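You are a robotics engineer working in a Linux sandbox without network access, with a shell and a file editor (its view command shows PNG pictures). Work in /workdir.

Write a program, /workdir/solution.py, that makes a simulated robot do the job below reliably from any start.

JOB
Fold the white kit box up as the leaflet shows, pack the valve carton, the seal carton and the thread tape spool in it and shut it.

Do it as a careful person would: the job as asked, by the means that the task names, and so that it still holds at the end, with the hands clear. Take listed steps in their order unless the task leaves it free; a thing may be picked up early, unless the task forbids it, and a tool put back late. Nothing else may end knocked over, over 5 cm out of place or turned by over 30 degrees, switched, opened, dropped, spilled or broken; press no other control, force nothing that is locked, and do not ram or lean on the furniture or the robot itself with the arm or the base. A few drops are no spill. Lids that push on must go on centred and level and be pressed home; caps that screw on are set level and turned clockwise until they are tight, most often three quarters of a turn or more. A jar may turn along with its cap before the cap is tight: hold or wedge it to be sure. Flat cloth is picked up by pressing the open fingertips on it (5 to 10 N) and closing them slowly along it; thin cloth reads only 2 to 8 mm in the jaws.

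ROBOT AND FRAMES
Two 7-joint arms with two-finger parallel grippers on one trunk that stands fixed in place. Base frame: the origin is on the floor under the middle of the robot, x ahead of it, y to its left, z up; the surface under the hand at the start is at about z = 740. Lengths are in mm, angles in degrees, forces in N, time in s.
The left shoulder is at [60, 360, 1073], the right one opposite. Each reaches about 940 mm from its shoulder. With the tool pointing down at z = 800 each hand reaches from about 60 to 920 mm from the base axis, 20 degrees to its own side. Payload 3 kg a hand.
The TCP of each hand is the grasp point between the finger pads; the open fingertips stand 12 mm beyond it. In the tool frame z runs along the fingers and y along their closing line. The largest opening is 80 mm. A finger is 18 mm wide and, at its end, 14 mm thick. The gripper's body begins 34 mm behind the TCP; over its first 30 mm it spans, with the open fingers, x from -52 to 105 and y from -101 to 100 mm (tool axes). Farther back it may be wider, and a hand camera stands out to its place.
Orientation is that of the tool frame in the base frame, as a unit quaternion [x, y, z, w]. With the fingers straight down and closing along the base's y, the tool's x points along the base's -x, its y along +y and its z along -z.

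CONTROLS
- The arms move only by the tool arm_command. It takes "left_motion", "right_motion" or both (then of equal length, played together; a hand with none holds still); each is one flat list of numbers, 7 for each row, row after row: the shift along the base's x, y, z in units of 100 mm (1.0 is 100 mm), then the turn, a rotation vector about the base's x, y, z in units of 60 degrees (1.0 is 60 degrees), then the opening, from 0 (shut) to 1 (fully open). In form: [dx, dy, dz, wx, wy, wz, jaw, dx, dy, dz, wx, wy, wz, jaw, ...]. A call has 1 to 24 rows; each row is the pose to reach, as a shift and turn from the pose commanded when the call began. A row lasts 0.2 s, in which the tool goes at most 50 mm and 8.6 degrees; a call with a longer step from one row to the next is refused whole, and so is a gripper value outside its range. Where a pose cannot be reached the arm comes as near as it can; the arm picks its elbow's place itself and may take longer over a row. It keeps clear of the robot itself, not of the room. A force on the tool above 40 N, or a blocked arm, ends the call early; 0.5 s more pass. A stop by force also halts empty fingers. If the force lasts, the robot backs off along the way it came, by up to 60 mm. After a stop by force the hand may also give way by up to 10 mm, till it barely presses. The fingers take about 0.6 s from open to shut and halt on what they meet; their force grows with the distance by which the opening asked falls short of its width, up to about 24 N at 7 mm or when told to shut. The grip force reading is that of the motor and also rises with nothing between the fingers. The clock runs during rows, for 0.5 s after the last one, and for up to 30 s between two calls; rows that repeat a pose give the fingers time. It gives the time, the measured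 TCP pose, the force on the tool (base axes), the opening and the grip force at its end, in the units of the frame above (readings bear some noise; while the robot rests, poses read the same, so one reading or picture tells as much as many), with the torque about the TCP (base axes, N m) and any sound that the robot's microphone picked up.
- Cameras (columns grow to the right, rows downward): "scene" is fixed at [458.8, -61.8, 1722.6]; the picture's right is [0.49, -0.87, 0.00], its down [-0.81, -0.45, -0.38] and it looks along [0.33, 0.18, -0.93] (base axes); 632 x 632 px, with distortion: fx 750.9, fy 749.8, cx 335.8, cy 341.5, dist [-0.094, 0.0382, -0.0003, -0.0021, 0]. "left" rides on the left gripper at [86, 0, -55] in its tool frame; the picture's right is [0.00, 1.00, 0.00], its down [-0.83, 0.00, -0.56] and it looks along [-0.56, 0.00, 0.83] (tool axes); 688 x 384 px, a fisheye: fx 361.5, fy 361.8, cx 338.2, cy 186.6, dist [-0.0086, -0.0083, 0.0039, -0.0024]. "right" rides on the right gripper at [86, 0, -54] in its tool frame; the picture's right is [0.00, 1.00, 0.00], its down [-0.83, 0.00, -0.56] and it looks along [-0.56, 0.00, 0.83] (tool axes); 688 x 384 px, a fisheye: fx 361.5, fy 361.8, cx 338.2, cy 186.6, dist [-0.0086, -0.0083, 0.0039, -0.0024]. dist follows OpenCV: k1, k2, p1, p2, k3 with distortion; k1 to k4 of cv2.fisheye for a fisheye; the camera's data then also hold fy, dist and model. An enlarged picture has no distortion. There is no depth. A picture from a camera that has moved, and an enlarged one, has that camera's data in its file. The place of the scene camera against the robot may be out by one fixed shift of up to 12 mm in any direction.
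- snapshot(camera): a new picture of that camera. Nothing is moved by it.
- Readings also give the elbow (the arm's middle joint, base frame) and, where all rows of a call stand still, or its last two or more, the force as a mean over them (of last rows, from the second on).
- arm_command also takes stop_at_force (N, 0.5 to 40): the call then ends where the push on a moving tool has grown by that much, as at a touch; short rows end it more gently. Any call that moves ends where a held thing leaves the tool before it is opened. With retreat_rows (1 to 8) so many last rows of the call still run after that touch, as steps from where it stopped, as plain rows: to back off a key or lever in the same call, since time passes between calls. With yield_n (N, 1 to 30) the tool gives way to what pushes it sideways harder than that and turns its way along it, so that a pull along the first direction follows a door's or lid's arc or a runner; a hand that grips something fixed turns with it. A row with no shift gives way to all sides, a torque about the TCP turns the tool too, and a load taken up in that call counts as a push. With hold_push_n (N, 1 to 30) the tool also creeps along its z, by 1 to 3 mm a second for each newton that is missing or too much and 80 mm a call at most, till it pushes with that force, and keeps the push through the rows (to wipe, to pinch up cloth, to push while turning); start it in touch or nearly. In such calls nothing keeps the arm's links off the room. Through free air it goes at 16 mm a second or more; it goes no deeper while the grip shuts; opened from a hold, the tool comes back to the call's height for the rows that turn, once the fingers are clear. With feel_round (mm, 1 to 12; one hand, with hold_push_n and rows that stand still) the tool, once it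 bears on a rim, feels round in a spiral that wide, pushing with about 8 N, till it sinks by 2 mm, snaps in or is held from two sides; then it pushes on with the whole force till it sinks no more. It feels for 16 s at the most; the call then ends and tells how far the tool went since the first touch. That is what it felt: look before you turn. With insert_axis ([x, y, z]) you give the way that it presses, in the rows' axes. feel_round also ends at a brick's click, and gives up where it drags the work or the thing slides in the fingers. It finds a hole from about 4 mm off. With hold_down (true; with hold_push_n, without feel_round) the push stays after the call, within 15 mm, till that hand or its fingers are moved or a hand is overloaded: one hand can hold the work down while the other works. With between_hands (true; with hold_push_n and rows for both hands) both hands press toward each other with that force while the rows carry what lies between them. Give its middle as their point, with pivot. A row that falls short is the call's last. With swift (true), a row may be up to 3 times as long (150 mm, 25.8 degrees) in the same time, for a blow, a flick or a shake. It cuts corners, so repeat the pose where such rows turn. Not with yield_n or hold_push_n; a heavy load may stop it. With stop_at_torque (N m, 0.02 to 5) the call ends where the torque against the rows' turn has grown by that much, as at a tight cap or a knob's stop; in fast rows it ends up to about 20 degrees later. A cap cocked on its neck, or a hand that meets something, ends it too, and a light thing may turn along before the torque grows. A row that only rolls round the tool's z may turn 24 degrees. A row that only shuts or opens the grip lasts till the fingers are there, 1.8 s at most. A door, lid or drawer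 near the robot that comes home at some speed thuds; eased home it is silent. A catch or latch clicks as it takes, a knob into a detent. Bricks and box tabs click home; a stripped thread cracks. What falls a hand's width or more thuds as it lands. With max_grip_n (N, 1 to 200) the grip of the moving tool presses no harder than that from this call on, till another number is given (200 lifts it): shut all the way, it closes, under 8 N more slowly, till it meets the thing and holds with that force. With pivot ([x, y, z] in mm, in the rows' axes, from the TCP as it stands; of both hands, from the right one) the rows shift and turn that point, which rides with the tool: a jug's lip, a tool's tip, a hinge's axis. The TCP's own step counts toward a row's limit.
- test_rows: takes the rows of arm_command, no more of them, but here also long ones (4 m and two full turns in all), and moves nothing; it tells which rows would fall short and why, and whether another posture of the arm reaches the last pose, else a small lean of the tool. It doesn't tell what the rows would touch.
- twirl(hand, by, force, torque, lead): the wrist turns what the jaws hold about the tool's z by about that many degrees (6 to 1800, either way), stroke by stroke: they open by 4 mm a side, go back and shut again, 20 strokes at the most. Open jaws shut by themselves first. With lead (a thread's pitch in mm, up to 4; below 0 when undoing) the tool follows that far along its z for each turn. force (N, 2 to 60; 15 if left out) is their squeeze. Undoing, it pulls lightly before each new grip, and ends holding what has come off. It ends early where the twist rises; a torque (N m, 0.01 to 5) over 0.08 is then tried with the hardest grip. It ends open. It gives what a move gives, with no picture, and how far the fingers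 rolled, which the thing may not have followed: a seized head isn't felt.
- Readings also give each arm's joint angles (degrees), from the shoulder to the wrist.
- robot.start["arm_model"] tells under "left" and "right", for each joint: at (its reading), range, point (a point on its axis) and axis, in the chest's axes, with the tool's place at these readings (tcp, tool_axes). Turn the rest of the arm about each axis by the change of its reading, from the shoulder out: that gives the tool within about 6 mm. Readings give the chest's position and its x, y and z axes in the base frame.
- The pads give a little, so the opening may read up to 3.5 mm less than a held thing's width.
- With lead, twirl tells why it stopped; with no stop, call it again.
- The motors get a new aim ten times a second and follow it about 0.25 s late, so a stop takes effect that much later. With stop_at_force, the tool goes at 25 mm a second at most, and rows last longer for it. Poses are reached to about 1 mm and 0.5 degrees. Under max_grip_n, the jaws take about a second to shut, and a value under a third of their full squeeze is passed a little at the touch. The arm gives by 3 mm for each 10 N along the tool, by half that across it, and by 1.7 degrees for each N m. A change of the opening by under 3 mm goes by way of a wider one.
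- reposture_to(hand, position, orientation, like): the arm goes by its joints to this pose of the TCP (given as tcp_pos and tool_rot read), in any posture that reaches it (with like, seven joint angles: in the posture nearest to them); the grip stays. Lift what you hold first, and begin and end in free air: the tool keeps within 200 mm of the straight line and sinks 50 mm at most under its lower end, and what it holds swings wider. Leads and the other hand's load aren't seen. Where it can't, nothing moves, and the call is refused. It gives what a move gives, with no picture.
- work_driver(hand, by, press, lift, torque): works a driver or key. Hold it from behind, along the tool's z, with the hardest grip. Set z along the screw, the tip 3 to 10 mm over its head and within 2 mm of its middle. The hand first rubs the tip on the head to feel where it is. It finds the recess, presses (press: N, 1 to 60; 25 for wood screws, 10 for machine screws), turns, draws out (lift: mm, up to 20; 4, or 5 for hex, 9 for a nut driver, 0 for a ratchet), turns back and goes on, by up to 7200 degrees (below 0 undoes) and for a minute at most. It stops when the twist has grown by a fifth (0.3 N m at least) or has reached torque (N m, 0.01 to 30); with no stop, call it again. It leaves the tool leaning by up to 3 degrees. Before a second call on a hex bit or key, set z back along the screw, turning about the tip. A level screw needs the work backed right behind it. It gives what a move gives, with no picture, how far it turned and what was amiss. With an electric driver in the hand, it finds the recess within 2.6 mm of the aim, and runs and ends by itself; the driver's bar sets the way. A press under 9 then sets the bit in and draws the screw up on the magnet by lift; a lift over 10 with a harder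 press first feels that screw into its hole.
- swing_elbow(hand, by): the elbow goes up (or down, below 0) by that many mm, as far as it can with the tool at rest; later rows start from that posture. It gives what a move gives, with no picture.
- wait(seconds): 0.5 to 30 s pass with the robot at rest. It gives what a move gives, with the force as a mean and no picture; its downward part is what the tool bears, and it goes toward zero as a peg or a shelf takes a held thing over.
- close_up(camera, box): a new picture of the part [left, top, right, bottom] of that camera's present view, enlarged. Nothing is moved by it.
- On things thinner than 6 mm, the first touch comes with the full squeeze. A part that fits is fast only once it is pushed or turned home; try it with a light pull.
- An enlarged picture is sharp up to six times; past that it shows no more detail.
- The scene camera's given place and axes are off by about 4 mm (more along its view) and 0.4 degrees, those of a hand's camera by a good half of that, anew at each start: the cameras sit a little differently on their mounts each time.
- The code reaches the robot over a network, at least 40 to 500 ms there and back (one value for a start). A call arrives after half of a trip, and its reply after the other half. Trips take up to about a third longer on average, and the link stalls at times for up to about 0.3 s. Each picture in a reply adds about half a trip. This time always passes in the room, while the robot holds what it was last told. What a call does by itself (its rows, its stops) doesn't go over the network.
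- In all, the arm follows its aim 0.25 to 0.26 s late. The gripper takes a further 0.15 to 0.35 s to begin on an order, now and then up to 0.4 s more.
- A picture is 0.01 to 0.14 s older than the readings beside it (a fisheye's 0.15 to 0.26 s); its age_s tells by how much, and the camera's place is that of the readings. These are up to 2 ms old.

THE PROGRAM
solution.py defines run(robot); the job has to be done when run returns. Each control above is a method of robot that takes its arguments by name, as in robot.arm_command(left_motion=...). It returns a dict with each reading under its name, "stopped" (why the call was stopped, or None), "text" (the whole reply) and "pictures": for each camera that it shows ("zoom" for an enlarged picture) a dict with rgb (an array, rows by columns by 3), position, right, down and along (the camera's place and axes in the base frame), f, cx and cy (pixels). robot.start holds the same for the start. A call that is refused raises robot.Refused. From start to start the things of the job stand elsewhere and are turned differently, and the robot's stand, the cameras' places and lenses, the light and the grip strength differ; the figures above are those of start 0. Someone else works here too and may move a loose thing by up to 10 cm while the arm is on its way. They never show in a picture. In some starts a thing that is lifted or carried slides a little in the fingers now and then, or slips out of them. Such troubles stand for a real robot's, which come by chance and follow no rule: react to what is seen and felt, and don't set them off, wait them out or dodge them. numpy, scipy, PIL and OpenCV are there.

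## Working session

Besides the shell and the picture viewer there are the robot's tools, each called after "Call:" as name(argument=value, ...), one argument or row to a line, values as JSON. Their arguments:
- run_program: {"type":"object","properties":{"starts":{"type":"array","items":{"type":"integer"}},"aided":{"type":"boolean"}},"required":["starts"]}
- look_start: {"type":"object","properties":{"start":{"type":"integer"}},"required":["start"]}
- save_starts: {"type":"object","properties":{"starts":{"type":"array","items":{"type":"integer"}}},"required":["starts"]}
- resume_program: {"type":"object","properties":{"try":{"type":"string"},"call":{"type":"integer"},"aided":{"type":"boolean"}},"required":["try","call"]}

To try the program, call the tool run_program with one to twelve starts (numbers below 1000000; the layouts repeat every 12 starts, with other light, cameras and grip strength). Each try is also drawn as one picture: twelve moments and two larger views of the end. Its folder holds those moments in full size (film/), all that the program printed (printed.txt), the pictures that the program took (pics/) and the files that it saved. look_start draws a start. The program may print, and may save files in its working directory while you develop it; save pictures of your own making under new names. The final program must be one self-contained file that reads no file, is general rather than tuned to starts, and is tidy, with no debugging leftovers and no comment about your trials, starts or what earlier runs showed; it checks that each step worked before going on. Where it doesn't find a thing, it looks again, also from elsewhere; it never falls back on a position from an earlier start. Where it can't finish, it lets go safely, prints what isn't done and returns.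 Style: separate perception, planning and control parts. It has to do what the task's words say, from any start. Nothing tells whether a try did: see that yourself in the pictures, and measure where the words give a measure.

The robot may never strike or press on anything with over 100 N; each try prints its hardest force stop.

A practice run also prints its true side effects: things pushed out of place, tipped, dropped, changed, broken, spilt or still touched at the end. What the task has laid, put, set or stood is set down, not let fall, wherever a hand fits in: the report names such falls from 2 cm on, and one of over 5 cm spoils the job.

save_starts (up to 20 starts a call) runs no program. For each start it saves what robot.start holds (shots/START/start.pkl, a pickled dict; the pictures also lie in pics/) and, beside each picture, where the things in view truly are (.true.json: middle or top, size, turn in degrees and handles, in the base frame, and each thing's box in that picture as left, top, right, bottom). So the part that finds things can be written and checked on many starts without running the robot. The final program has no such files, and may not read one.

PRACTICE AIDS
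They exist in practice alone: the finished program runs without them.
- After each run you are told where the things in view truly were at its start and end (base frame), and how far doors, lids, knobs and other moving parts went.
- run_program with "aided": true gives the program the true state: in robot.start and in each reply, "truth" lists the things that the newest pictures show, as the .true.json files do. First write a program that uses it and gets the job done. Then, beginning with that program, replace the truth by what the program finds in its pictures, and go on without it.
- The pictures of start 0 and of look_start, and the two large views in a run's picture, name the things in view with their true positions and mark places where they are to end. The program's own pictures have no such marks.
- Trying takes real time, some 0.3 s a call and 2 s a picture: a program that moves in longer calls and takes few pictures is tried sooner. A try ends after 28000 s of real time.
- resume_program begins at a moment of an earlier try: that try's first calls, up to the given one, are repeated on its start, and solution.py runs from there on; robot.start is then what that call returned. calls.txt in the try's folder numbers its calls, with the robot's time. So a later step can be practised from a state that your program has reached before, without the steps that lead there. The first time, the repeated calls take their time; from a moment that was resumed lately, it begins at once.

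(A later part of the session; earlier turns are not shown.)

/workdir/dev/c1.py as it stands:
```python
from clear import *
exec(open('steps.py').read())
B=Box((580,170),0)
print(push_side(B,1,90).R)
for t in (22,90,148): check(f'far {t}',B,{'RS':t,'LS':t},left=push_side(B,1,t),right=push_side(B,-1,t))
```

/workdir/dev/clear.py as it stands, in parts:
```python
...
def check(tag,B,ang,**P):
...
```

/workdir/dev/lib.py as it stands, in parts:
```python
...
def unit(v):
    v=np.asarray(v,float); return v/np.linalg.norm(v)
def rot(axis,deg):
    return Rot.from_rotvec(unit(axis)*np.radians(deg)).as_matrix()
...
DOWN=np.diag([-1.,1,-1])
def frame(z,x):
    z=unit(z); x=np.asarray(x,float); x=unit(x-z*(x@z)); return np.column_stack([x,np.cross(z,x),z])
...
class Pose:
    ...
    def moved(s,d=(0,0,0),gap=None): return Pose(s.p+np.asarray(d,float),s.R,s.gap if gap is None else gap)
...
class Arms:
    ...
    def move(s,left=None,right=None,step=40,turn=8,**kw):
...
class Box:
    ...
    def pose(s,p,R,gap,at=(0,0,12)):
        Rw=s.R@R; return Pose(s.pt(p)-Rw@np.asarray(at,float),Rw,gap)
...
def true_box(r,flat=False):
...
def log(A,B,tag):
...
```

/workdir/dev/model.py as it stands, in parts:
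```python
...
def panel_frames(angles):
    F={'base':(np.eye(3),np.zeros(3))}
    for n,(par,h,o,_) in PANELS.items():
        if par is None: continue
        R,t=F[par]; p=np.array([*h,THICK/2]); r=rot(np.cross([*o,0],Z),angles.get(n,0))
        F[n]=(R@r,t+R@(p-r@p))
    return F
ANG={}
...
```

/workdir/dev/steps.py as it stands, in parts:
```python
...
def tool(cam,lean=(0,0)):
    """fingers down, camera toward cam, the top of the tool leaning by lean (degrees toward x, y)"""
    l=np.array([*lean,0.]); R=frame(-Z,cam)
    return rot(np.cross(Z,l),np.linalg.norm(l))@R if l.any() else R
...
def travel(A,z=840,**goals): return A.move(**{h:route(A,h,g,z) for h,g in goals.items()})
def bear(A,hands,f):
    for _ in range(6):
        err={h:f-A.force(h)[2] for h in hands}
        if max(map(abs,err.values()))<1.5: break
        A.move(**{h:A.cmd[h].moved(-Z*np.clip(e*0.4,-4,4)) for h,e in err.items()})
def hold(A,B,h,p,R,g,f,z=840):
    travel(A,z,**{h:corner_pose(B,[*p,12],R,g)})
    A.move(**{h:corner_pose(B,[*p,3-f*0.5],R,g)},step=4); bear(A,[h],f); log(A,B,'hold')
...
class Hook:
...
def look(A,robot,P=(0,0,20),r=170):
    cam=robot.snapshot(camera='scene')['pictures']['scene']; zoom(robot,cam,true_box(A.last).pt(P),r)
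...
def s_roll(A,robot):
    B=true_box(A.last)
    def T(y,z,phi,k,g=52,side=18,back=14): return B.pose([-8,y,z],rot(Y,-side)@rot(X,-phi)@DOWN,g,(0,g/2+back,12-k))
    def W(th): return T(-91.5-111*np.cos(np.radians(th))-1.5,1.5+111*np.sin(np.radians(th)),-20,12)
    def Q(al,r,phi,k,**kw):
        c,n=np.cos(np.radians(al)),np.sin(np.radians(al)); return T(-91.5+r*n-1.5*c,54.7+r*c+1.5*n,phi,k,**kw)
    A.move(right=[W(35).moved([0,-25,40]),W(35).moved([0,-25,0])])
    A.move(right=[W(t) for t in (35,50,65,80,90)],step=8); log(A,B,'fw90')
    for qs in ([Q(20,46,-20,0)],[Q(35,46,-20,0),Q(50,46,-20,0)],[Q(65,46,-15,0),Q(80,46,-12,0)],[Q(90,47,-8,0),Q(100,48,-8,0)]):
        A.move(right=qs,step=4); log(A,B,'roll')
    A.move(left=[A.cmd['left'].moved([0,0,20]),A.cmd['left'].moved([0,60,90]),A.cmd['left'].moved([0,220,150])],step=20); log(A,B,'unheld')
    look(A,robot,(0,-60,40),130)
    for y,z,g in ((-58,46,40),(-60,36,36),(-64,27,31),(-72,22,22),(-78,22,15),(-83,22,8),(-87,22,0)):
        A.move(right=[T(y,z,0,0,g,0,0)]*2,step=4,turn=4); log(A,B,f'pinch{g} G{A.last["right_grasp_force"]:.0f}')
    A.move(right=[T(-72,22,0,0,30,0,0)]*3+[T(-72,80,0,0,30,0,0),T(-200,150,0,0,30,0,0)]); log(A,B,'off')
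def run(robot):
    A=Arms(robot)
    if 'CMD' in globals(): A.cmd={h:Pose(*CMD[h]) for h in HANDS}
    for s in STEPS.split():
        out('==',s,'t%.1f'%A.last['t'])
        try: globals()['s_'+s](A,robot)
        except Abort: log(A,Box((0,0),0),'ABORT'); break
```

```bash
cd /workdir; ./L | tail -n +8
```

```text
unheld   #78 |l |r F1.5,0.7,3.2 | LS=87.4 RS=87.4 LFE=94.3 RFE=94.3 WT=74.0 IW=39.7 RW=0.6
pinch40 G2 #81 |l |r F-0.5,0.0,2.9 g41.2 | box 581,171,741 yaw 2 tilt 0 LS=88.0 RS=87.9 LFE=89.2 RFE=89.2 FW=85.9 WT=78.3 IW=34.5
pinch36 G1 #82 |l |r F0.3,0.7,2.8 | box 581,170,741 yaw 2 tilt 0 LS=89.0 RS=89.0 LFE=90.9 RFE=90.9 FW=89.3 WT=88.0 IW=37.5
STOP row 4 (right hand): the held thing
pinch31 G2 #84 |l |r F0.7,0.1,3.2 | box 581,172,741 yaw 2 tilt 0 LS=90.0 RS=90.0 LFE=89.5 RFE=89.5 FW=88.5 WT=95.9 IW=45.7
pinch22 G3 #85 |l |r F0.2,-1.0,2.3 | box 581,171,741 yaw 2 tilt 0 WT=97.1 IW=61.7
pinch15 G17 #86 |l |r F-0.9,-1.2,2.8 g18.8 | box 581,171,741 yaw 3 tilt 0 WT=87.5 IW=76.2
pinch8 G26 #87 |l |r F-0.2,1.6,2.5 g17.3 | box 582,171,742 yaw 3 tilt 0 FW=89.6 WT=81.7 IW=83.8
pinch0 G26 #88 |l |r F-1.0,2.0,2.3 g17.1 | box 582,171,741 yaw 3 tilt 0 WT=80.9 IW=84.8
off      #89 |l |r | box 582,112,741 yaw 3 tilt 0 LFE=87.3 RFE=87.4 FW=51.8 WT=55.3 IW=45.7
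== look #89
```

```bash
cd /workdir; python - <<'E'
s=open('dev/steps.py').read()
s=s.replace("def T(y,z,phi,k,g=52,","def T(y,z,phi,k,g=60,")
s=s.replace("[Q(90,47,-8,0),Q(100,48,-8,0)])","[Q(88,52,-8,0),Q(93,65,0,0)])")
a=s.index("    look(A,robot,(0,-60,40),130)"); b=s.index("def run(")
s=s[:a]+'''    def U(al,r=45,extra=0):
        c,n=np.cos(np.radians(al)),np.sin(np.radians(al)); y=-84.5+r*n-1.5*c
        return T(y-extra/2,56.5+r*c+1.5*n,0,0,max(0,y+93-extra),np.interp(al,[100,125],[18,0]),0)
    for al in (105,120,135,150,160,170,180):
        A.move(right=[U(al-5),U(al)],step=4,turn=4); log(A,B,f'pinch{al} G{A.last["right_grasp_force"]:.0f}')
    A.move(right=[U(180,extra=10)]*4,step=4,turn=4); log(A,B,f'shut G{A.last["right_grasp_force"]:.0f}')
    A.move(right=[U(180,extra=-20)]*4+[U(180,extra=-20).moved([0,0,70])]); log(A,B,'off')
'''+s[b:]
open('dev/steps.py','w').write(s)
E
./B "roll" 36 71
```

```text
(no output)
```

Call:
resume_program(
  try="036_start3",
  call=71,
  aided=true,
)

```text
start 3: the program ran to its end; ended at 229 s after 16 calls; force stops 0; side effects: none; picture: runs/038_start3/film.png
truly, at the start (base frame, mm): white kit box middle [703.0, 162.0, 741.0], turned 24.0 degrees; valve carton middle [843.0, -149.0, 750.0], turned -60.0 degrees; white kit box inside top [703.0, 164.0, 743.0], turned 24.0 degrees; seal carton middle [715.0, -105.0, 750.0], turned -107.0 degrees; thread tape spool middle [709.0, -192.0, 749.0], turned -99.0 degrees; white kit box left back ear middle [553.0, 224.0, 741.0], turned to 0.0 degrees (shut 90.0, open 0.0); white kit box left lid wing middle [515.0, 335.0, 741.0], turned to 0.0 degrees (shut 90.0, open 0.0); white kit box back wall middle [656.0, 270.0, 741.0], turned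 to -0.0 degrees (shut 90.0, open 0.0); white kit box lid middle [610.0, 374.0, 741.0], turned to -0.0 degrees (shut 90.0, open 0.0); white kit box left side middle [600.0, 116.0, 741.0], turned to -0.0 degrees (shut 90.0, open 0.0); white kit box lid flap middle [566.0, 473.0, 741.0], turned to 0.0 degrees (shut 90.0, open 0.0); white kit box right back ear middle [759.0, 315.0, 741.0], turned to 0.0 degrees (shut 90.0, open 0.0); white kit box right lid wing middle [703.0, 418.0, 741.0], turned to 0.0 degrees (shut 90.0, open 0.0); white kit box left front ear middle [648.0, 9.0, 741.0], turned to -0.0 degrees (shut 90.0, open 0.0); white kit box right side middle [807.0, 208.0, 741.0], turned to -0.0 degrees (shut 90.0, open 0.0); white kit box front wall middle [751.0, 54.0, 741.0], turned to -0.0 degrees (shut 90.0, open 0.0)
truly, at the end (base frame, mm): white kit box middle [581.0, 174.0, 741.0], turned 3.0 degrees; valve carton middle [843.0, -149.0, 750.0], turned -60.0 degrees; white kit box inside top [581.0, 176.0, 743.0], turned 3.0 degrees; seal carton middle [715.0, -105.0, 750.0], turned -107.0 degrees; thread tape spool middle [709.0, -192.0, 749.0], turned -99.0 degrees; white kit box wall top middle [585.0, 86.0, 796.0], turned to 70.3 degrees (shut 90.0, open 0.0); white kit box inner wall middle [585.0, 91.0, 771.0], turned to 104.8 degrees (shut 90.0, open 0.0); white kit box front wall middle [585.0, 83.0, 768.0], turned to 89.5 degrees (shut 90.0, open 0.0); white kit box left front ear middle [528.0, 83.0, 768.0], turned to 89.6 degrees (shut 90.0, open 0.0); white kit box right front ear middle [642.0, 89.0, 768.0], turned to 89.6 degrees (shut 90.0, open 0.0); white kit box left side middle [494.0, 170.0, 768.0], turned to 90.0 degrees (shut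 90.0, open 0.0); white kit box right side middle [667.0, 178.0, 768.0], turned to 90.0 degrees (shut 90.0, open 0.0); white kit box lid flap middle [565.0, 514.0, 742.0], turned to 0.3 degrees (shut 90.0, open 0.0); white kit box lid middle [570.0, 405.0, 742.0], turned to -0.0 degrees (shut 90.0, open 0.0); white kit box right lid wing middle [673.0, 413.0, 742.0], turned to 0.6 degrees (shut 90.0, open 0.0); white kit box back wall middle [575.0, 292.0, 742.0], turned to 0.0 degrees (shut 90.0, open 0.0)
truly, parts that move: white kit box left back ear turns from 90 (shut) to 0 (open) degrees: 0 at the start, -34.9 to 0 on the way, -34.9 at the end; white kit box left lid wing turns from 90 (shut) to 0 (open) degrees: 0 at the start, 0 to 0 on the way, 0 at the end; white kit box back wall turns from 90 (shut) to 0 (open) degrees: -0 at the start, -0 to 0.1 on the way, 0 at the end; white kit box lid turns from 90 (shut) to 0 (open) degrees: -0 at the start, -0.1 to -0 on the way, -0 at the end; white kit box left side turns from 90 (shut) to 0 (open) degrees: -0 at the start, -0 to 90 on the way, 90 at the end; white kit box lid flap turns from 90 (shut) to 0 (open) degrees: 0 at the start, 0 to 0.3 on the way, 0.3 at the end; white kit box right back ear turns from 90 (shut) to 0 (open) degrees: 0 at the start, -36.1 to 0 on the way, -36.1 at the end; white kit box right lid wing turns from 90 (shut) to 0 (open) degrees: 0 at the start, 0 to 0.6 on the way, 0.6 at the end
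```

```bash
cd /workdir; ./L | tail -n +6
```

```text
roll     #76 |l F-0.3,1.1,8.4 e0.9,0.2,3.6 |r F-1.2,-3.5,3.0 e0.8,-0.0,4.0 | RS=85.9 LFE=95.7 RFE=96.1 WT=66.7
roll     #77 |l F-1.4,0.4,7.6 e0.8,0.1,3.5 |r F0.3,-2.1,4.7 e1.7,-0.5,2.4 | LS=86.6 RS=86.7 LFE=96.3 RFE=98.5 WT=71.5 IW=24.8
unheld   #78 |l |r F0.1,0.2,2.7 | box 582,174,741 yaw 2 tilt 0 LS=87.2 RS=87.4 RFE=95.4 WT=75.4 IW=22.6 RW=0.6
pinch105 G0 #79 |l |r F0.6,-0.1,2.4 | box 581,174,741 yaw 2 tilt 0 LS=88.7 RS=88.7 LFE=93.4 RFE=93.8 FW=90.0 WT=85.4 IW=20.4
pinch120 G2 #80 |l |r F-1.1,-0.6,2.6 | box 580,172,741 yaw 2 tilt 0 LS=90.0 RS=90.0 LFE=89.8 RFE=89.8 WT=96.2
pinch135 G2 #81 |l |r F-1.4,-0.4,4.4 | box 581,173,741 yaw 2 tilt 0 FW=90.5 WT=98.1 IW=30.8
pinch150 G1 #82 |l |r F0.9,0.6,2.3 | box 580,173,741 yaw 3 tilt 0 WT=97.4 IW=49.6
pinch160 G3 #83 |l |r F-2.0,1.4,4.4 | IW=60.0
pinch170 G15 #84 |l |r F-1.6,-1.7,6.6 g21.2 | box 581,172,741 yaw 3 tilt 0 FW=89.3 WT=86.8 IW=76.7
pinch180 G20 #85 |l |r F-1.1,3.3,7.6 e0.9,2.7,3.1 g18.7 | FW=88.8 WT=81.7 IW=85.1
shut G20 #86 |l |r F0.3,1.9,7.4 e0.9,2.5,3.1 g18.4 | WT=80.9 IW=86.2
off      #87 |l |r | box 581,174,741 yaw 3 tilt 0 FW=89.5 WT=70.3 IW=104.8
```

```bash
cd /workdir; python - <<'E'
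s=open('dev/steps.py').read()
a=s.index("    A.move(left=[A.cmd['left'].moved([0,0,20]),A.cmd['left'].moved([0,60,90])"); b=s.index("def run(")
s=s[:a]+'''    A.move(left=A.cmd['left'].moved([0,0,20]),step=8); hold(A,B,'left',(10,110),tool(-X,(8,-5)),76,7,z=760)
    def U(al,r=44,extra=0,tilt=0):
        c,n=np.cos(np.radians(al)),np.sin(np.radians(al)); y=-84.5+r*n-1.5*c
        return T(y-extra/2,max(14,55.5+r*c+1.5*n),-tilt,0,max(0,y+93-extra),np.interp(al,[100,125],[18,0]),0)
    A.move(right=[U(al) for al in range(100,161,5)],step=6,turn=6); log(A,B,'160')
def s_pinch(A,robot):
    B=true_box(A.last)
    def V(w,tilt,g=0,z=14): return B.pose([-8,-93+w/2,z],rot(X,tilt)@DOWN,g)
    A.move(right=[V(22,-3,20),V(19,-5,10),V(18,-5),V(18,-5),V(18,-5)]); log(A,B,f'shut G{A.last["right_grasp_force"]:.0f}')
    for w,t in ((17,-1),(15,3),(13,7),(12,11),(11,5),(10,0)):
        A.move(right=V(w,t),turn=1.5); log(A,B,f'tilt {t} T{A.last["right_ft_torque"][0]}')
    A.move(right=[V(10,0,24)]*6); log(A,B,'open')
    A.move(right=V(10,0,24,90)); log(A,B,'off')
'''+s[b:]
open('dev/steps.py','w').write(s)
E
./B "roll pinch" 36 71
```

```text
(no output)
```

Call:
resume_program(
  try="036_start3",
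  call=71,
  aided=true,
)

```text
start 3: the program ran to its end; ended at 232 s after 19 calls; force stops 0; side effects: kit box back is still touched; picture: runs/039_start3/film.png
truly, at the start (base frame, mm): white kit box middle [703.0, 162.0, 741.0], turned 24.0 degrees; valve carton middle [843.0, -149.0, 750.0], turned -60.0 degrees; white kit box inside top [703.0, 164.0, 743.0], turned 24.0 degrees; seal carton middle [715.0, -105.0, 750.0], turned -107.0 degrees; thread tape spool middle [709.0, -192.0, 749.0], turned -99.0 degrees; white kit box left back ear middle [553.0, 224.0, 741.0], turned to 0.0 degrees (shut 90.0, open 0.0); white kit box left lid wing middle [515.0, 335.0, 741.0], turned to 0.0 degrees (shut 90.0, open 0.0); white kit box back wall middle [656.0, 270.0, 741.0], turned to -0.0 degrees (shut 90.0, open 0.0); white kit box lid middle [610.0, 374.0, 741.0], turned to -0.0 degrees (shut 90.0, open 0.0); white kit box left side middle [600.0, 116.0, 741.0], turned to -0.0 degrees (shut 90.0, open 0.0); white kit box lid flap middle [566.0, 473.0, 741.0], turned to 0.0 degrees (shut 90.0, open 0.0); white kit box right back ear middle [759.0, 315.0, 741.0], turned to 0.0 degrees (shut 90.0, open 0.0); white kit box right lid wing middle [703.0, 418.0, 741.0], turned to 0.0 degrees (shut 90.0, open 0.0); white kit box left front ear middle [648.0, 9.0, 741.0], turned to -0.0 degrees (shut 90.0, open 0.0); white kit box right side middle [807.0, 208.0, 741.0], turned to -0.0 degrees (shut 90.0, open 0.0); white kit box front wall middle [751.0, 54.0, 741.0], turned to -0.0 degrees (shut 90.0, open 0.0)
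truly, at the end (base frame, mm): white kit box middle [582.0, 173.0, 741.0], turned 2.0 degrees; valve carton middle [843.0, -149.0, 750.0], turned -60.0 degrees; white kit box inside top [582.0, 175.0, 743.0], turned 2.0 degrees; seal carton middle [715.0, -105.0, 750.0], turned -107.0 degrees; thread tape spool middle [709.0, -192.0, 749.0], turned -99.0 degrees; white kit box back wall middle [578.0, 292.0, 741.0], turned to 0.0 degrees (shut 90.0, open 0.0); white kit box wall top middle [586.0, 85.0, 795.0], turned to 80.2 degrees (shut 90.0, open 0.0); white kit box lid middle [574.0, 405.0, 741.0], turned to -0.0 degrees (shut 90.0, open 0.0); white kit box inner wall middle [585.0, 89.0, 770.0], turned to 98.9 degrees (shut 90.0, open 0.0); white kit box front wall middle [586.0, 82.0, 768.0], turned to 89.6 degrees (shut 90.0, open 0.0); white kit box left front ear middle [528.0, 83.0, 768.0], turned to 89.6 degrees (shut 90.0, open 0.0); white kit box right front ear middle [643.0, 87.0, 768.0], turned to 89.6 degrees (shut 90.0, open 0.0); white kit box right back ear middle [682.0, 289.0, 768.0], turned to -36.0 degrees (shut 90.0, open 0.0); white kit box left back ear middle [475.0, 282.0, 768.0], turned to -34.8 degrees (shut 90.0, open 0.0); white kit box right lid wing middle [677.0, 412.0, 742.0], turned to 0.6 degrees (shut 90.0, open 0.0); white kit box left lid wing middle [472.0, 404.0, 742.0], turned to 0.1 degrees (shut 90.0, open 0.0)
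truly, parts that move: white kit box left back ear turns from 90 (shut) to 0 (open) degrees: 0 at the start, -34.9 to 0 on the way, -34.8 at the end; white kit box left lid wing turns from 90 (shut) to 0 (open) degrees: 0 at the start, 0 to 0.1 on the way, 0.1 at the end; white kit box back wall turns from 90 (shut) to 0 (open) degrees: -0 at the start, -0.3 to 0.1 on the way, 0 at the end; white kit box lid turns from 90 (shut) to 0 (open) degrees: -0 at the start, -0.1 to 0.3 on the way, -0 at the end; white kit box left side turns from 90 (shut) to 0 (open) degrees: -0 at the start, -0 to 90.1 on the way, 90.1 at the end; white kit box lid flap turns from 90 (shut) to 0 (open) degrees: 0 at the start, 0 to 0 on the way, 0 at the end; white kit box right back ear turns from 90 (shut) to 0 (open) degrees: 0 at the start, -36.1 to 0 on the way, -36 at the end; white kit box right lid wing turns from 90 (shut) to 0 (open) degrees: 0 at the start, 0 to 0.6 on the way, 0.6 at the end
```

```bash
cd /workdir; ./L | tail -n +7
```

```text
roll     #77 |l F-1.4,0.4,7.6 e0.8,0.1,3.5 |r F0.3,-2.1,4.7 e1.7,-0.5,2.4 | LS=86.6 RS=86.7 LFE=96.3 RFE=98.5 WT=71.5 IW=24.8
hold     #80 |l F-2.7,0.6,6.6 |r F0.7,-0.0,2.4 | box 582,174,741 yaw 2 tilt 0 LS=87.2 RS=87.4 RFE=95.2 WT=75.0 IW=22.8
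160      #81 |l F-1.9,1.2,4.5 |r F0.5,2.6,4.8 | box 582,173,741 yaw 2 tilt 0 LS=90.1 RS=90.2 LFE=90.0 RFE=90.0 WT=97.7 IW=59.6
== pinch #81
shut G24 #82 |l F-0.6,-1.0,4.7 |r F0.3,3.2,5.0 rot2 g24.9 | WT=93.6 IW=65.4
tilt -1 T0.49 #83 |l F-1.2,-0.3,4.7 |r F-2.1,-1.6,8.9 g17.4 | box 583,173,741 yaw 2 tilt 0 WT=76.0 IW=91.8 RW=0.6
tilt 3 T0.13 #84 |l F-0.6,0.8,5.3 |r F-0.2,-1.2,7.1 e0.6,-1.2,2.7 g11.9 | box 583,174,741 yaw 2 tilt 0 FW=89.5 WT=70.5 IW=104.5
tilt 7 T-0.54 #85 |l F0.3,1.3,4.7 |r F-1.0,0.5,5.3 g10.4 | box 583,174,742 yaw 2 tilt 0 IW=109.8
tilt 11 T-0.62 #86 |l F0.0,0.0,5.4 |r F-1.5,1.8,7.3 g11.6 |
tilt 5 T-0.44 #87 |l F-0.6,-0.3,5.6 |r F-0.4,-0.3,5.7 g10.3 | box 582,173,741 yaw 2 tilt 0 WT=79.1 IW=101.3
SOUND heard click, click
CLICK ['heard: click, click']
tilt 0 T0.03 #88 |l F0.5,0.7,6.2 |r F-1.1,-1.7,4.4 g9.4 | FW=90.1 WT=80.6 IW=99.8
open     #89 |l F-0.1,0.8,5.1 |r | FW=89.6 IW=98.9
off      #90 |l F0.0,1.1,5.0 |r e2.9,-1.4,0.8 |
```

```bash
cd /workdir; python - <<'E'
s=open('dev/steps.py').read()
b=s.index("def run(")
s=s[:b]+'''def grip(B,ang,name,tip,toward,cam,gap,back=0):
    """jaws astride a panel; tip and the directions are given on the flat blank"""
    R,t=panel_frames(ang)[name]; z=unit([*toward,0])
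    return B.pose(R@(np.array([*tip,1.5])-z*back)+t,R@frame(z,[*cam,0]),gap)
UP={'LS':90,'RS':90,'FW':90}
def wall_grip(B,gap,back=0): return grip(B,UP,'LS',(-126,-52),(np.cos(.55),np.sin(.55)),(0,-1),gap,back)
def s_wall(A,robot):
    B=true_box(A.last)
    travel(A,right=wall_grip(B,30)); A.move(right=[wall_grip(B,0)]*4); log(A,B,'wall')
def s_unwall(A,robot):
    c=A.cmd['right']; A.move(right=[c.moved(gap=30)]*4+[c.moved([0,0,50],30),c.moved([-40,-220,130],30)])
def turn(A,B,h,P,stops,wait=0):
    for a,b in zip(stops,stops[1:]):
        A.move(**{h:[P(t,0) for t in np.linspace(a,b,int(abs(b-a)/7)+2)[1:]]}); log(A,B,f'turn {b} T%.2f'%np.linalg.norm(A.last[h+'_ft_torque']))
    if wait: A.last=A.robot.wait(seconds=wait)
def s_bears(A,robot):
    A.move(left=A.cmd['left'].moved([0,0,20]),step=8)
    for sx,n in ((1,'RBE'),(-1,'LBE')):
        B=true_box(A.last); t0=ANG[n]/2
        P=lambda t,g,back=0:grip(B,{**UP,n:t},n,(sx*124,132),(-sx,0),(0,sx),g,back)
        travel(A,left=P(t0,56)); A.move(left=[P(t0,0)]*5); log(A,B,'grip')
        turn(A,B,'left',P,(t0,148),4); turn(A,B,'left',P,(148,85))
        A.move(left=[P(85,24)]*4+[P(85,24,40)]); log(A,B,'free')
def s_back(A,robot):
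    B=true_box(A.last)
    def P(t,g,back=0,B=B):
        R=rot(X,-t); c=np.array([0,91.5,1.5])
        return B.pose(c+R@([0,-88,34+back]-c),R@DOWN,g)
    travel(A,left=P(0,36)); A.move(left=[P(0,0)]*5); log(A,B,'grip')
    turn(A,B,'left',P,(0,45,80,90),8); turn(A,B,'left',P,(90,45,0))
    G=Box((635,140),0)
    A.move(left=P(0,0,B=G),step=10); log(A,B,'slid')
    A.move(left=[P(0,36,B=G)]*4+[P(0,36,60,B=G)]); log(A,B,'free')
def wing(B,sx,t,g,back=0,bw=52):
    n='RW' if sx>0 else 'LW'
    return grip(B,{'BW':bw,n:t},n,(sx*110,284),(-sx*np.sin(.45),-np.cos(.45)),(-sx,0),g,back)
def s_over(A,robot):
    B=true_box(A.last); travel(A,1020,left=wing(B,1,0,70,70))
def s_wings(A,robot):
    for sx in (1,-1):
        B=true_box(A.last); P=lambda *a:wing(B,sx,*a)
        travel(A,1000,left=P(0,70,70)); A.move(left=[P(0,70)]+[P(0,0)]*6,step=20); log(A,B,'grip')
        turn(A,B,'left',P,(0,50,100),0); turn(A,B,'left',P,(100,55))
        A.move(left=[P(55,40)]*4+[P(55,40,70)]); log(A,B,'free')
def s_flap(A,robot):
    B=true_box(A.last)
    P=lambda t,g,back=0:grip(B,{'BW':50,'FL':t},'FL',(0,349),(0,-1),(1,0),g,back)
    travel(A,1000,left=P(0,70,40)); A.move(left=[P(0,70)]+[P(0,0)]*6,step=20); log(A,B,'grip')
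    turn(A,B,'left',P,(0,60,100,118),8); turn(A,B,'left',P,(118,68))
    A.move(left=[P(68,40)]*4+[P(68,40,50)]); log(A,B,'free')
'''+s[b:]
open('dev/steps.py','w').write(s)
open('dev/c1.py','w').write('''from clear import *
exec(open('steps.py').read())
B=Box((580,170),0); T=dict(UP,LFE=90,RFE=90,WT=80,IW=100)
for sx,n in ((1,'RBE'),(-1,'LBE')):
  for t in (-17,90,148): check(f'{n} {t}',B,{**T,n:t},left=grip(B,{**UP,n:t},n,(sx*124,132),(-sx,0),(0,sx),0),right=wall_grip(B,0))
B=Box((635,140),0); T.update(LBE=85,RBE=85,BW=52)
for sx,n in ((1,'RW'),(-1,'LW')):
  for t in (0,100): check(f'{n} {t}',B,{**T,n:t},left=wing(B,sx,t,0))
for t in (0,118): check(f'FL {t}',B,{**T,'FL':t},left=grip(B,{'BW':50,'FL':t},'FL',(0,349),(0,-1),(1,0),0),right=wall_grip(B,0))
''')
E
cd dev; python c1.py | cut -c1-75 | awk '!s[$0]++'
```

```text
RBE -17
  left ik 0.0 q3 -9 q4 110 q7 -108 table 85 card: body-RBE 32 body-RS 38 bl
  right ik 0.0 q3 21 q4 114 q7 -102 table 70 card: body-WT 15 body-FW 15 bo
  hands: block-body 154 wrist-body 175 fore-block 176 body-body 177
RBE 90
  left ik 0.0 q3 -10 q4 121 q7 2 table 85 card: body-RBE 32 body-RS 38 bloc
  hands: body-body 47 body-block 87 body-fing 102 body-wrist 102
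RBE 148
  left ik 0.0 q3 0 q4 115 q7 72 table 85 card: body-RS 30 body-RBE 32 block
  hands: cam-body 18 stalk-body 47 cam-block 68 cam-fing 75
LBE -17
  left ik 0.0 q3 -10 q4 150 q7 106 table 85 card: body-LBE 32 body-LS 38 ca
  hands: cam-block 63 cam-body 85 stalk-block 86 cam-fing 88
LBE 90
  left ik 0.0 q3 -10 q4 138 q7 3 table 85 card: body-LBE 32 body-LS 38 bloc
  hands: body-block 26 body-body 47 body-fing 48 body-wrist 68
LBE 148
  left ik 0.0 q3 2 q4 141 q7 -40 table 85 card: body-LS 30 body-LBE 32 bloc
  hands: body-block 25 body-body 41 block-block 42 body-fing 53
RW 0
  left ik 0.0 q3 2 q4 41 q7 -18 table 117 card: cam-FL 8 stalk-FL 27 body-R
RW 100
  left ik 0.0 q3 -3 q4 107 q7 -112 table 200 card: body-FL 12 cam-FL 18 bod
LW 0
  left ik 0.0 q3 -5 q4 149 q7 105 table 213 card: cam-FL 8 stalk-FL 27 body
LW 100
  left ik 0.0 q3 2 q4 133 q7 -94 table 200 card: body-FL 12 cam-FL 18 body-
FL 0
  left ik 0.0 q3 42 q4 114 q7 -209 table 169 card: body-FL 32 block-FL 43 c
  right ik 0.0 q3 18 q4 110 q7 -101 table 37 card: body-WT 15 body-FW 15 bo
  hands: fing-block 301 body-block 310 body-wrist 321 fing-body 321
FL 118
  left ik 0.0 q3 -5 q4 104 q7 -127 table 92 card: body-LID 17 body-FL 25 bl
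  hands: wrist-wrist 31 wrist-body 36 wrist-block 66 fore-wrist 86
```

```bash
cd /workdir; python - <<'E'
s=open('dev/steps.py').read()
a=s.index("def wall_grip"); b=s.index("def turn(")
s=s[:a]+'''def wall_press(B,z): return B.pose([-45,-91,z],tool(-Y,(-8,-30)),0,(9,-8,12))
def s_wall(A,robot):
    B=true_box(A.last)
    travel(A,right=wall_press(B,68)); A.move(right=wall_press(B,54),step=4); bear(A,['right'],6); log(A,B,'wall')
def s_unwall(A,robot):
    c=A.cmd['right']; A.move(right=[c.moved([0,0,15]),c.moved([0,0,50]),c.moved([-40,-220,100],30)])
'''+s[b:]
s=s.replace("(635,140)","(620,140)").replace("(0,349),(0,-1),(1,0)","(20,349),(-.3,-1),(-1,0)")
open('dev/steps.py','w').write(s)
s=open('dev/c1.py').read()
s=s.replace("wall_grip(B,0)","wall_press(B,56)").replace("635","620").replace("(0,349),(0,-1),(1,0)","(20,349),(-.3,-1),(-1,0)")
open('dev/c1.py','w').write(s+"print(wall_press(B,0).R)")
E
cd dev; python c1.py | cut -c1-75 | awk '!s[$0]++' | grep -v "table 85"
```

```text
RBE -17
  right ik 0.0 q3 23 q4 116 q7 -106 table 59 card: body-FW 41 body-WT 42 bo
  hands: block-body 178 fore-block 183 wrist-body 189 block-block 191
RBE 90
  hands: body-body 79 body-block 80 body-fing 87 body-wrist 120
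RBE 148
  hands: cam-body 48 cam-block 57 cam-fing 64 stalk-body 71
LBE -17
  hands: cam-block 92 cam-fing 107 cam-body 114 stalk-block 116
LBE 90
  hands: body-block 54 body-fing 66 body-body 76 body-wrist 97
LBE 148
  hands: body-block 61 body-body 62 block-block 66 wrist-block 79
RW 0
  left ik 0.0 q3 -2 q4 53 q7 -21 table 117 card: cam-FL 8 stalk-FL 27 body-
RW 100
  left ik 0.0 q3 -3 q4 111 q7 -113 table 200 card: body-FL 12 cam-FL 18 bod
LW 0
  left ik 0.0 q3 -5 q4 152 q7 104 table 213 card: cam-FL 8 stalk-FL 27 body
LW 100
  left ik 0.0 q3 1 q4 136 q7 -94 table 200 card: body-FL 12 cam-FL 18 body-
FL 0
  left ik 0.0 q3 -0 q4 95 q7 -32 table 163 card: body-FL 24 block-FL 30 cam
  right ik 0.0 q3 20 q4 114 q7 -107 table 57 card: body-FW 41 body-WT 42 bo
  hands: fing-block 324 body-block 328 body-body 334 fing-body 343
FL 118
  left ik 0.0 q3 -13 q4 86 q7 45 table 91 card: body-LID 10 body-FL 17 bloc
  hands: wrist-body 57 fore-body 98 fore-wrist 109 fore-block 110
[[ 0.  -1.   0.1]
 [-0.9  0.   0.5]
 [-0.5 -0.1 -0.9]]
```

```bash
cd /workdir; sed -i 's/(9,-8,12)/(9,14,12)/' dev/steps.py; ./B "wall bears unwall back wall wings flap look" 39 90
```

```text
(no output)
```

Call:
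resume_program(
  try="039_start3",
  call=90,
  aided=true,
)

```text
start 3: the program ran to its end; ended at 322 s after 29 calls; force stops 1, the hardest at 58 N; side effects: none; picture: runs/040_start3/film.png
truly, at the start (base frame, mm): white kit box middle [703.0, 162.0, 741.0], turned 24.0 degrees; valve carton middle [843.0, -149.0, 750.0], turned -60.0 degrees; white kit box inside top [703.0, 164.0, 743.0], turned 24.0 degrees; seal carton middle [715.0, -105.0, 750.0], turned -107.0 degrees; thread tape spool middle [709.0, -192.0, 749.0], turned -99.0 degrees; white kit box left back ear middle [553.0, 224.0, 741.0], turned to 0.0 degrees (shut 90.0, open 0.0); white kit box left lid wing middle [515.0, 335.0, 741.0], turned to 0.0 degrees (shut 90.0, open 0.0); white kit box back wall middle [656.0, 270.0, 741.0], turned to -0.0 degrees (shut 90.0, open 0.0); white kit box lid middle [610.0, 374.0, 741.0], turned to -0.0 degrees (shut 90.0, open 0.0); white kit box left side middle [600.0, 116.0, 741.0], turned to -0.0 degrees (shut 90.0, open 0.0); white kit box lid flap middle [566.0, 473.0, 741.0], turned to 0.0 degrees (shut 90.0, open 0.0); white kit box right back ear middle [759.0, 315.0, 741.0], turned to 0.0 degrees (shut 90.0, open 0.0); white kit box right lid wing middle [703.0, 418.0, 741.0], turned to 0.0 degrees (shut 90.0, open 0.0); white kit box left front ear middle [648.0, 9.0, 741.0], turned to -0.0 degrees (shut 90.0, open 0.0); white kit box right side middle [807.0, 208.0, 741.0], turned to -0.0 degrees (shut 90.0, open 0.0); white kit box front wall middle [751.0, 54.0, 741.0], turned to -0.0 degrees (shut 90.0, open 0.0)
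truly, at the end (base frame, mm): white kit box middle [573.0, 262.0, 742.0], turned 4.0 degrees; valve carton middle [843.0, -149.0, 750.0], turned -60.0 degrees; white kit box inside top [573.0, 264.0, 743.0], turned 4.0 degrees; seal carton middle [715.0, -105.0, 750.0], turned -107.0 degrees; thread tape spool middle [709.0, -192.0, 749.0], turned -99.0 degrees; white kit box wall top middle [579.0, 174.0, 795.0], turned to 79.9 degrees (shut 90.0, open 0.0); white kit box right front ear middle [636.0, 178.0, 768.0], turned to 89.6 degrees (shut 90.0, open 0.0); white kit box front wall middle [580.0, 170.0, 768.0], turned to 89.6 degrees (shut 90.0, open 0.0); white kit box right side middle [659.0, 268.0, 768.0], turned to 89.8 degrees (shut 90.0, open 0.0); white kit box left side middle [487.0, 256.0, 768.0], turned to 89.8 degrees (shut 90.0, open 0.0); white kit box right back ear middle [624.0, 357.0, 768.0], turned to 83.8 degrees (shut 90.0, open 0.0); white kit box left back ear middle [509.0, 348.0, 768.0], turned to 85.1 degrees (shut 90.0, open 0.0); white kit box back wall middle [565.0, 380.0, 743.0], turned to 3.7 degrees (shut 90.0, open 0.0); white kit box lid middle [557.0, 492.0, 749.0], turned to -1.1 degrees (shut 90.0, open 0.0); kit box leaflet middle [988.0, 336.0, 873.0], turned -87.0 degrees; white kit box right lid wing middle [659.0, 503.0, 749.0], turned to 0.6 degrees (shut 90.0, open 0.0)
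truly, parts that move: white kit box left back ear turns from 90 (shut) to 0 (open) degrees: 0 at the start, -34.9 to 148.5 on the way, 85.1 at the end; white kit box left lid wing turns from 90 (shut) to 0 (open) degrees: 0 at the start, 0 to 0.1 on the way, 0 at the end; white kit box back wall turns from 90 (shut) to 0 (open) degrees: -0 at the start, -0.9 to 11.5 on the way, 3.7 at the end; white kit box lid turns from 90 (shut) to 0 (open) degrees: -0 at the start, -1.1 to 3.2 on the way, -1.1 at the end; white kit box left side turns from 90 (shut) to 0 (open) degrees: -0 at the start, -0 to 90.1 on the way, 89.8 at the end; white kit box lid flap turns from 90 (shut) to 0 (open) degrees: 0 at the start, 0 to 0 on the way, 0 at the end; white kit box right back ear turns from 90 (shut) to 0 (open) degrees: 0 at the start, -36.1 to 147.1 on the way, 83.8 at the end; white kit box right lid wing turns from 90 (shut) to 0 (open) degrees: 0 at the start, 0 to 0.6 on the way, 0.6 at the end
```

```bash
cd /workdir; ./L
```

```text
/workdir/runs/040_start3 14:22
== wall #90
wall     #93 |l F-0.4,0.3,5.1 |r F0.9,0.7,5.9 | box 582,173,741 yaw 2 tilt 0 LS=90.1 LFE=89.6 RFE=89.6 LBE=-34.8 RBE=-36.0 FW=89.6 WT=80.2 IW=98.9 RW=0.6
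== bears #93
grip     #96 |l F0.7,2.1,0.0 g2.5 |r F0.1,-1.4,6.2 | box 581,173,742 yaw 3 tilt 0 RS=90.4 RBE=-19.4
turn 148 T0.07 #97 |l F1.8,2.8,1.2 g2.5 |r F-1.1,-2.3,6.3 | box 580,172,741 yaw 3 tilt 0 RBE=147.1 FW=90.4
turn 85 T0.11 #99 |l F1.9,2.6,-0.5 g2.5 |r F-2.0,-3.1,6.5 | box 579,173,742 yaw 4 tilt 0 RBE=83.8 BW=-0.6
free     #100 |l |r F-0.8,-2.0,5.6 | box 579,173,741 yaw 3 tilt 0 BW=0.0
grip     #102 |l g2.5 |r F-0.8,-2.0,6.3 | box 579,174,742 yaw 4 tilt 0 LBE=-17.3
turn 148 T0.17 #103 |l F0.0,-1.5,-1.5 g2.5 |r F-0.8,0.7,6.7 | box 579,176,742 yaw 4 tilt 1 LS=89.4 LBE=148.5 FW=89.5 BW=-0.8
turn 85 T0.09 #105 |l F-0.3,2.0,0.1 g2.5 |r F-0.8,-0.8,6.9 | box 578,176,742 yaw 5 tilt 0 LBE=86.5
free     #106 |l |r F0.5,0.2,4.8 | box 579,176,742 yaw 4 tilt 0 LS=89.9 BW=-0.1
== unwall #106
== back #107
grip     #109 |l g9.6 |r e3.2,0.3,-1.7 | box 578,175,742 yaw 4 tilt 0 WT=81.0
turn 45 T0.05 #110 |l g9.5 |r e3.2,0.2,-1.7 | box 575,227,812 yaw 4 tilt 22 RS=89.8 LBE=85.3 WT=80.5 IW=99.9 BW=11.5 LID=3.2
STOP row 6 (left hand): the held thing
turn 80 T0.05 #112 |l |r e3.3,0.0,-1.5 | box 573,262,742 yaw 4 tilt 0 WT=79.9 IW=99.2 BW=3.7 LID=-1.1
turn 90 T0.04 #113 |l |r e3.3,-0.1,-1.7 |
turn 45 T0.05 #115 |l |r e3.2,-0.4,-1.6 |
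turn 0 T0.04 #116 |l |r e3.1,0.0,-1.6 |
slid     #117 |l |r e3.2,0.0,-1.6 |
free     #118 |l |r e3.2,0.0,-1.6 |
== wall #118
SHORT right row 6 (row 6: the arm would meet the other arm; short by 22.0 mm and 0.0 degrees)
ABORT    #119 |l F0.1,2.9,-1.6 e7.4,25.3,-9.4 rot4 |r g11.3 |
```

```bash
cd /workdir; sed -i 's/34+back/17+back/; s/(0,45,80,90),8/(0,10,20,30,45,60,80,90),8/; s/P(0,36,60,B=G)\]/P(0,36,70,B=G),G.pose([0,50,200],DOWN,36)]/' dev/steps.py; ./B "back" 40 107
```

```text
(no output)
```

Call:
resume_program(
  try="040_start3",
  call=107,
  aided=true,
)

```text
start 3: the program ran to its end; ended at 321 s after 14 calls; force stops 0; side effects: none; picture: runs/041_start3/film.png
truly, at the start (base frame, mm): white kit box middle [703.0, 162.0, 741.0], turned 24.0 degrees; valve carton middle [843.0, -149.0, 750.0], turned -60.0 degrees; white kit box inside top [703.0, 164.0, 743.0], turned 24.0 degrees; seal carton middle [715.0, -105.0, 750.0], turned -107.0 degrees; thread tape spool middle [709.0, -192.0, 749.0], turned -99.0 degrees; white kit box left back ear middle [553.0, 224.0, 741.0], turned to 0.0 degrees (shut 90.0, open 0.0); white kit box left lid wing middle [515.0, 335.0, 741.0], turned to 0.0 degrees (shut 90.0, open 0.0); white kit box back wall middle [656.0, 270.0, 741.0], turned to -0.0 degrees (shut 90.0, open 0.0); white kit box lid middle [610.0, 374.0, 741.0], turned to -0.0 degrees (shut 90.0, open 0.0); white kit box left side middle [600.0, 116.0, 741.0], turned to -0.0 degrees (shut 90.0, open 0.0); white kit box lid flap middle [566.0, 473.0, 741.0], turned to 0.0 degrees (shut 90.0, open 0.0); white kit box right back ear middle [759.0, 315.0, 741.0], turned to 0.0 degrees (shut 90.0, open 0.0); white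 kit box right lid wing middle [703.0, 418.0, 741.0], turned to 0.0 degrees (shut 90.0, open 0.0); white kit box left front ear middle [648.0, 9.0, 741.0], turned to -0.0 degrees (shut 90.0, open 0.0); white kit box right side middle [807.0, 208.0, 741.0], turned to -0.0 degrees (shut 90.0, open 0.0); white kit box front wall middle [751.0, 54.0, 741.0], turned to -0.0 degrees (shut 90.0, open 0.0)
truly, at the end (base frame, mm): white kit box middle [620.0, 141.0, 741.0], turned 0.0 degrees; valve carton middle [843.0, -149.0, 750.0], turned -60.0 degrees; white kit box inside top [620.0, 142.0, 743.0], turned 0.0 degrees; seal carton middle [715.0, -105.0, 750.0], turned -107.0 degrees; thread tape spool middle [709.0, -192.0, 749.0], turned -99.0 degrees; white kit box right back ear middle [678.0, 231.0, 768.0], turned to 85.0 degrees (shut 90.0, open 0.0); white kit box left back ear middle [563.0, 231.0, 768.0], turned to 85.5 degrees (shut 90.0, open 0.0); white kit box back wall middle [620.0, 255.0, 756.0], turned to 32.4 degrees (shut 90.0, open 0.0); white kit box right side middle [707.0, 141.0, 768.0], turned to 89.7 degrees (shut 90.0, open 0.0); white kit box wall top middle [620.0, 52.0, 795.0], turned to 80.8 degrees (shut 90.0, open 0.0); white kit box left side middle [534.0, 140.0, 768.0], turned to 89.8 degrees (shut 90.0, open 0.0); white kit box lid middle [620.0, 351.0, 814.0], turned to -1.5 degrees (shut 90.0, open 0.0); white kit box inner wall middle [620.0, 56.0, 769.0], turned to 98.3 degrees (shut 90.0, open 0.0); white kit box front wall middle [620.0, 49.0, 768.0], turned to 89.5 degrees (shut 90.0, open 0.0); white kit box right lid wing middle [723.0, 354.0, 816.0], turned to 0.5 degrees (shut 90.0, open 0.0); white kit box left lid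 wing middle [517.0, 354.0, 816.0], turned to 0.0 degrees (shut 90.0, open 0.0)
truly, parts that move: white kit box left back ear turns from 90 (shut) to 0 (open) degrees: 0 at the start, -34.8 to 148.5 on the way, 85.5 at the end; white kit box left lid wing turns from 90 (shut) to 0 (open) degrees: 0 at the start, 0 to 0.1 on the way, 0 at the end; white kit box back wall turns from 90 (shut) to 0 (open) degrees: -0 at the start, -0.9 to 86.9 on the way, 32.4 at the end; white kit box lid turns from 90 (shut) to 0 (open) degrees: -0 at the start, -1.5 to 7.5 on the way, -1.5 at the end; white kit box left side turns from 90 (shut) to 0 (open) degrees: -0 at the start, -0 to 90.1 on the way, 89.8 at the end; white kit box lid flap turns from 90 (shut) to 0 (open) degrees: 0 at the start, 0 to 0 on the way, 0 at the end; white kit box right back ear turns from 90 (shut) to 0 (open) degrees: 0 at the start, -36 to 147.1 on the way, 85 at the end; white kit box right lid wing turns from 90 (shut) to 0 (open) degrees: 0 at the start, 0 to 0.6 on the way, 0.5 at the end
```

```bash
cd /workdir; ./L
```

```text
/workdir/runs/041_start3 14:24
== back #107
grip     #109 |l g9.4 |r e3.2,0.4,-1.6 | box 578,175,742 yaw 4 tilt 0 LS=89.8 RS=90.1 LFE=89.6 RFE=89.6 LBE=86.1 RBE=83.8 FW=89.9 WT=81.4 IW=99.1
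turn 10 T0.14 #110 |l g9.4 |r e3.4,0.2,-1.8 | box 577,178,758 yaw 4 tilt 9 FW=90.4 BW=6.2 LID=2.5
turn 20 T0.35 #111 |l g9.3 |r e3.2,0.2,-1.7 | box 578,183,775 yaw 4 tilt 18 BW=12.3 LID=5.7
turn 30 T0.33 #112 |l F0.0,-1.1,2.4 g9.3 |r e3.1,0.7,-1.6 | box 577,191,790 yaw 4 tilt 27 LBE=85.6 BW=19.6 LID=7.5
turn 45 T0.36 #113 |l g9.4 |r e3.0,0.0,-1.8 | box 576,207,807 yaw 4 tilt 42 RBE=85.7 BW=37.3 LID=4.5
turn 60 T0.28 #114 |l g9.3 |r e3.0,0.6,-1.6 | box 575,227,822 yaw 4 tilt 58 LBE=87.4 RBE=87.3 BW=54.7 LID=2.9
turn 80 T0.28 #115 |l F-0.3,0.2,7.0 g9.4 |r e2.9,0.2,-1.7 | box 574,255,831 yaw 4 tilt 77 LBE=88.9 RBE=88.8 BW=77.2 LID=-0.0
turn 90 T0.42 #116 |l F-2.2,3.7,10.9 e1.7,-2.3,1.3 g9.6 |r e2.8,-0.1,-1.6 | box 573,270,833 yaw 4 tilt 87 LBE=89.4 RBE=89.4 BW=86.9
turn 45 T0.10 #118 |l g9.2 |r e2.8,0.7,-1.5 | box 577,205,805 yaw 4 tilt 44 LBE=86.6 RBE=86.4 BW=43.9
turn 0 T0.33 #119 |l F-1.6,0.2,6.9 g9.3 |r e2.9,0.6,-1.3 | box 580,176,741 yaw 4 tilt 0 LBE=85.5 RBE=85.0 FW=89.8 BW=32.4 LID=-1.5
slid     #120 |l F-2.2,1.6,5.9 g9.2 |r e2.8,0.4,-1.3 | box 621,141,741 yaw 0 tilt 0
free     #121 |l |r e3.2,0.3,-1.5 | box 620,141,741 yaw 0 tilt 0 WT=80.8 IW=98.3 RW=0.5
```

```bash
cd /workdir; sed -i "s/(620,140)/(620,100)/; s/bw=52/bw=33/; s/'BW':50/'BW':34/; s/(0,10,20,30,45,60,80,90),8/(0,90),8/; s/(90,45,0)/(90,0)/" dev/steps.py; ./B "back wall wings flap look" 40 107
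```

```text
(no output)
```

Call:
resume_program(
  try="040_start3",
  call=107,
  aided=true,
)

```text
start 3: the program ran to its end; ended at 324 s after 10 calls; force stops 0; side effects: kit box roll is still touched; picture: runs/042_start3/film.png
truly, at the start (base frame, mm): white kit box middle [703.0, 162.0, 741.0], turned 24.0 degrees; valve carton middle [843.0, -149.0, 750.0], turned -60.0 degrees; white kit box inside top [703.0, 164.0, 743.0], turned 24.0 degrees; seal carton middle [715.0, -105.0, 750.0], turned -107.0 degrees; thread tape spool middle [709.0, -192.0, 749.0], turned -99.0 degrees; white kit box left back ear middle [553.0, 224.0, 741.0], turned to 0.0 degrees (shut 90.0, open 0.0); white kit box left lid wing middle [515.0, 335.0, 741.0], turned to 0.0 degrees (shut 90.0, open 0.0); white kit box back wall middle [656.0, 270.0, 741.0], turned to -0.0 degrees (shut 90.0, open 0.0); white kit box lid middle [610.0, 374.0, 741.0], turned to -0.0 degrees (shut 90.0, open 0.0); white kit box left side middle [600.0, 116.0, 741.0], turned to -0.0 degrees (shut 90.0, open 0.0); white kit box lid flap middle [566.0, 473.0, 741.0], turned to 0.0 degrees (shut 90.0, open 0.0); white kit box right back ear middle [759.0, 315.0, 741.0], turned to 0.0 degrees (shut 90.0, open 0.0); white kit box right lid wing middle [703.0, 418.0, 741.0], turned to 0.0 degrees (shut 90.0, open 0.0); white kit box left front ear middle [648.0, 9.0, 741.0], turned to -0.0 degrees (shut 90.0, open 0.0); white kit box right side middle [807.0, 208.0, 741.0], turned to -0.0 degrees (shut 90.0, open 0.0); white kit box front wall middle [751.0, 54.0, 741.0], turned to -0.0 degrees (shut 90.0, open 0.0)
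truly, at the end (base frame, mm): white kit box middle [619.0, 102.0, 741.0], turned 0.0 degrees; valve carton middle [843.0, -149.0, 750.0], turned -60.0 degrees; white kit box inside top [619.0, 104.0, 743.0], turned 0.0 degrees; seal carton middle [715.0, -105.0, 750.0], turned -107.0 degrees; thread tape spool middle [709.0, -192.0, 749.0], turned -99.0 degrees; white kit box wall top middle [619.0, 14.0, 795.0], turned to 80.8 degrees (shut 90.0, open 0.0); white kit box left front ear middle [562.0, 14.0, 768.0], turned to 89.6 degrees (shut 90.0, open 0.0); white kit box inner wall middle [619.0, 18.0, 769.0], turned to 98.3 degrees (shut 90.0, open 0.0); white kit box front wall middle [619.0, 11.0, 768.0], turned to 89.6 degrees (shut 90.0, open 0.0); white kit box left side middle [532.0, 102.0, 768.0], turned to 89.8 degrees (shut 90.0, open 0.0); white kit box right side middle [705.0, 103.0, 768.0], turned to 89.7 degrees (shut 90.0, open 0.0); white kit box lid flap middle [616.0, 405.0, 871.0], turned to 0.3 degrees (shut 90.0, open 0.0); white kit box left back ear middle [561.0, 192.0, 768.0], turned to 85.5 degrees (shut 90.0, open 0.0); white kit box right lid wing middle [720.0, 316.0, 817.0], turned to 0.5 degrees (shut 90.0, open 0.0); white kit box right back ear middle [675.0, 194.0, 768.0], turned to 85.1 degrees (shut 90.0, open 0.0); white kit box back wall middle [618.0, 216.0, 756.0], turned to 32.7 degrees (shut 90.0, open 0.0)
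truly, parts that move: white kit box left back ear turns from 90 (shut) to 0 (open) degrees: 0 at the start, 0 to 89.5 on the way, 85.5 at the end; white kit box left lid wing turns from 90 (shut) to 0 (open) degrees: 0 at the start, 0 to 0 on the way, 0 at the end; white kit box back wall turns from 90 (shut) to 0 (open) degrees: -0 at the start, -0.1 to 88 on the way, 32.7 at the end; white kit box lid turns from 90 (shut) to 0 (open) degrees: -0 at the start, -1.4 to 0.1 on the way, -1.4 at the end; white kit box left side turns from 90 (shut) to 0 (open) degrees: -0 at the start, -0 to 89.9 on the way, 89.8 at the end; white kit box lid flap turns from 90 (shut) to 0 (open) degrees: 0 at the start, 0 to 0.3 on the way, 0.3 at the end; white kit box right back ear turns from 90 (shut) to 0 (open) degrees: 0 at the start, 0 to 89.5 on the way, 85.1 at the end; white kit box right lid wing turns from 90 (shut) to 0 (open) degrees: 0 at the start, 0 to 0.6 on the way, 0.5 at the end
```

```bash
cd /workdir; ./L | sed 's/|r e[-0-9.,]* /|r /'
```

```text
/workdir/runs/042_start3 14:25
== back #107
grip     #109 |l g9.4 |r | box 578,175,742 yaw 4 tilt 0 LS=89.8 RS=90.1 LFE=89.6 LBE=86.1 RBE=83.8 FW=89.9 WT=81.4 IW=99.1 RW=0.6
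turn 90 T0.10 #110 |l F1.3,0.7,4.6 g9.2 |r | box 571,271,833 yaw 4 tilt 88 LBE=89.5 RBE=89.5 FW=90.4 BW=87.9
turn 0 T0.22 #112 |l F-2.6,1.5,10.1 g9.2 |r F-0.5,-1.0,-1.4 e3.0,0.5,-1.5 | box 576,176,741 yaw 4 tilt 0 LBE=85.5 RBE=85.1 FW=89.7 BW=32.7 LID=-1.4
slid     #113 |l F-0.9,2.0,4.0 g9.2 |r | box 618,102,741 yaw 0 tilt 0
free     #114 |l |r | box 619,102,741 yaw 0 tilt 0 WT=80.8 IW=98.3
== wall #114
wall     #116 |l |r F-1.4,0.1,5.9 |
== wings #116
SHORT left  row 10 (row 10: the arm is stretched; short by 31.0 mm and 6.0 degrees)
ABORT    #117 |l |r F-1.4,-0.3,4.0 |
```

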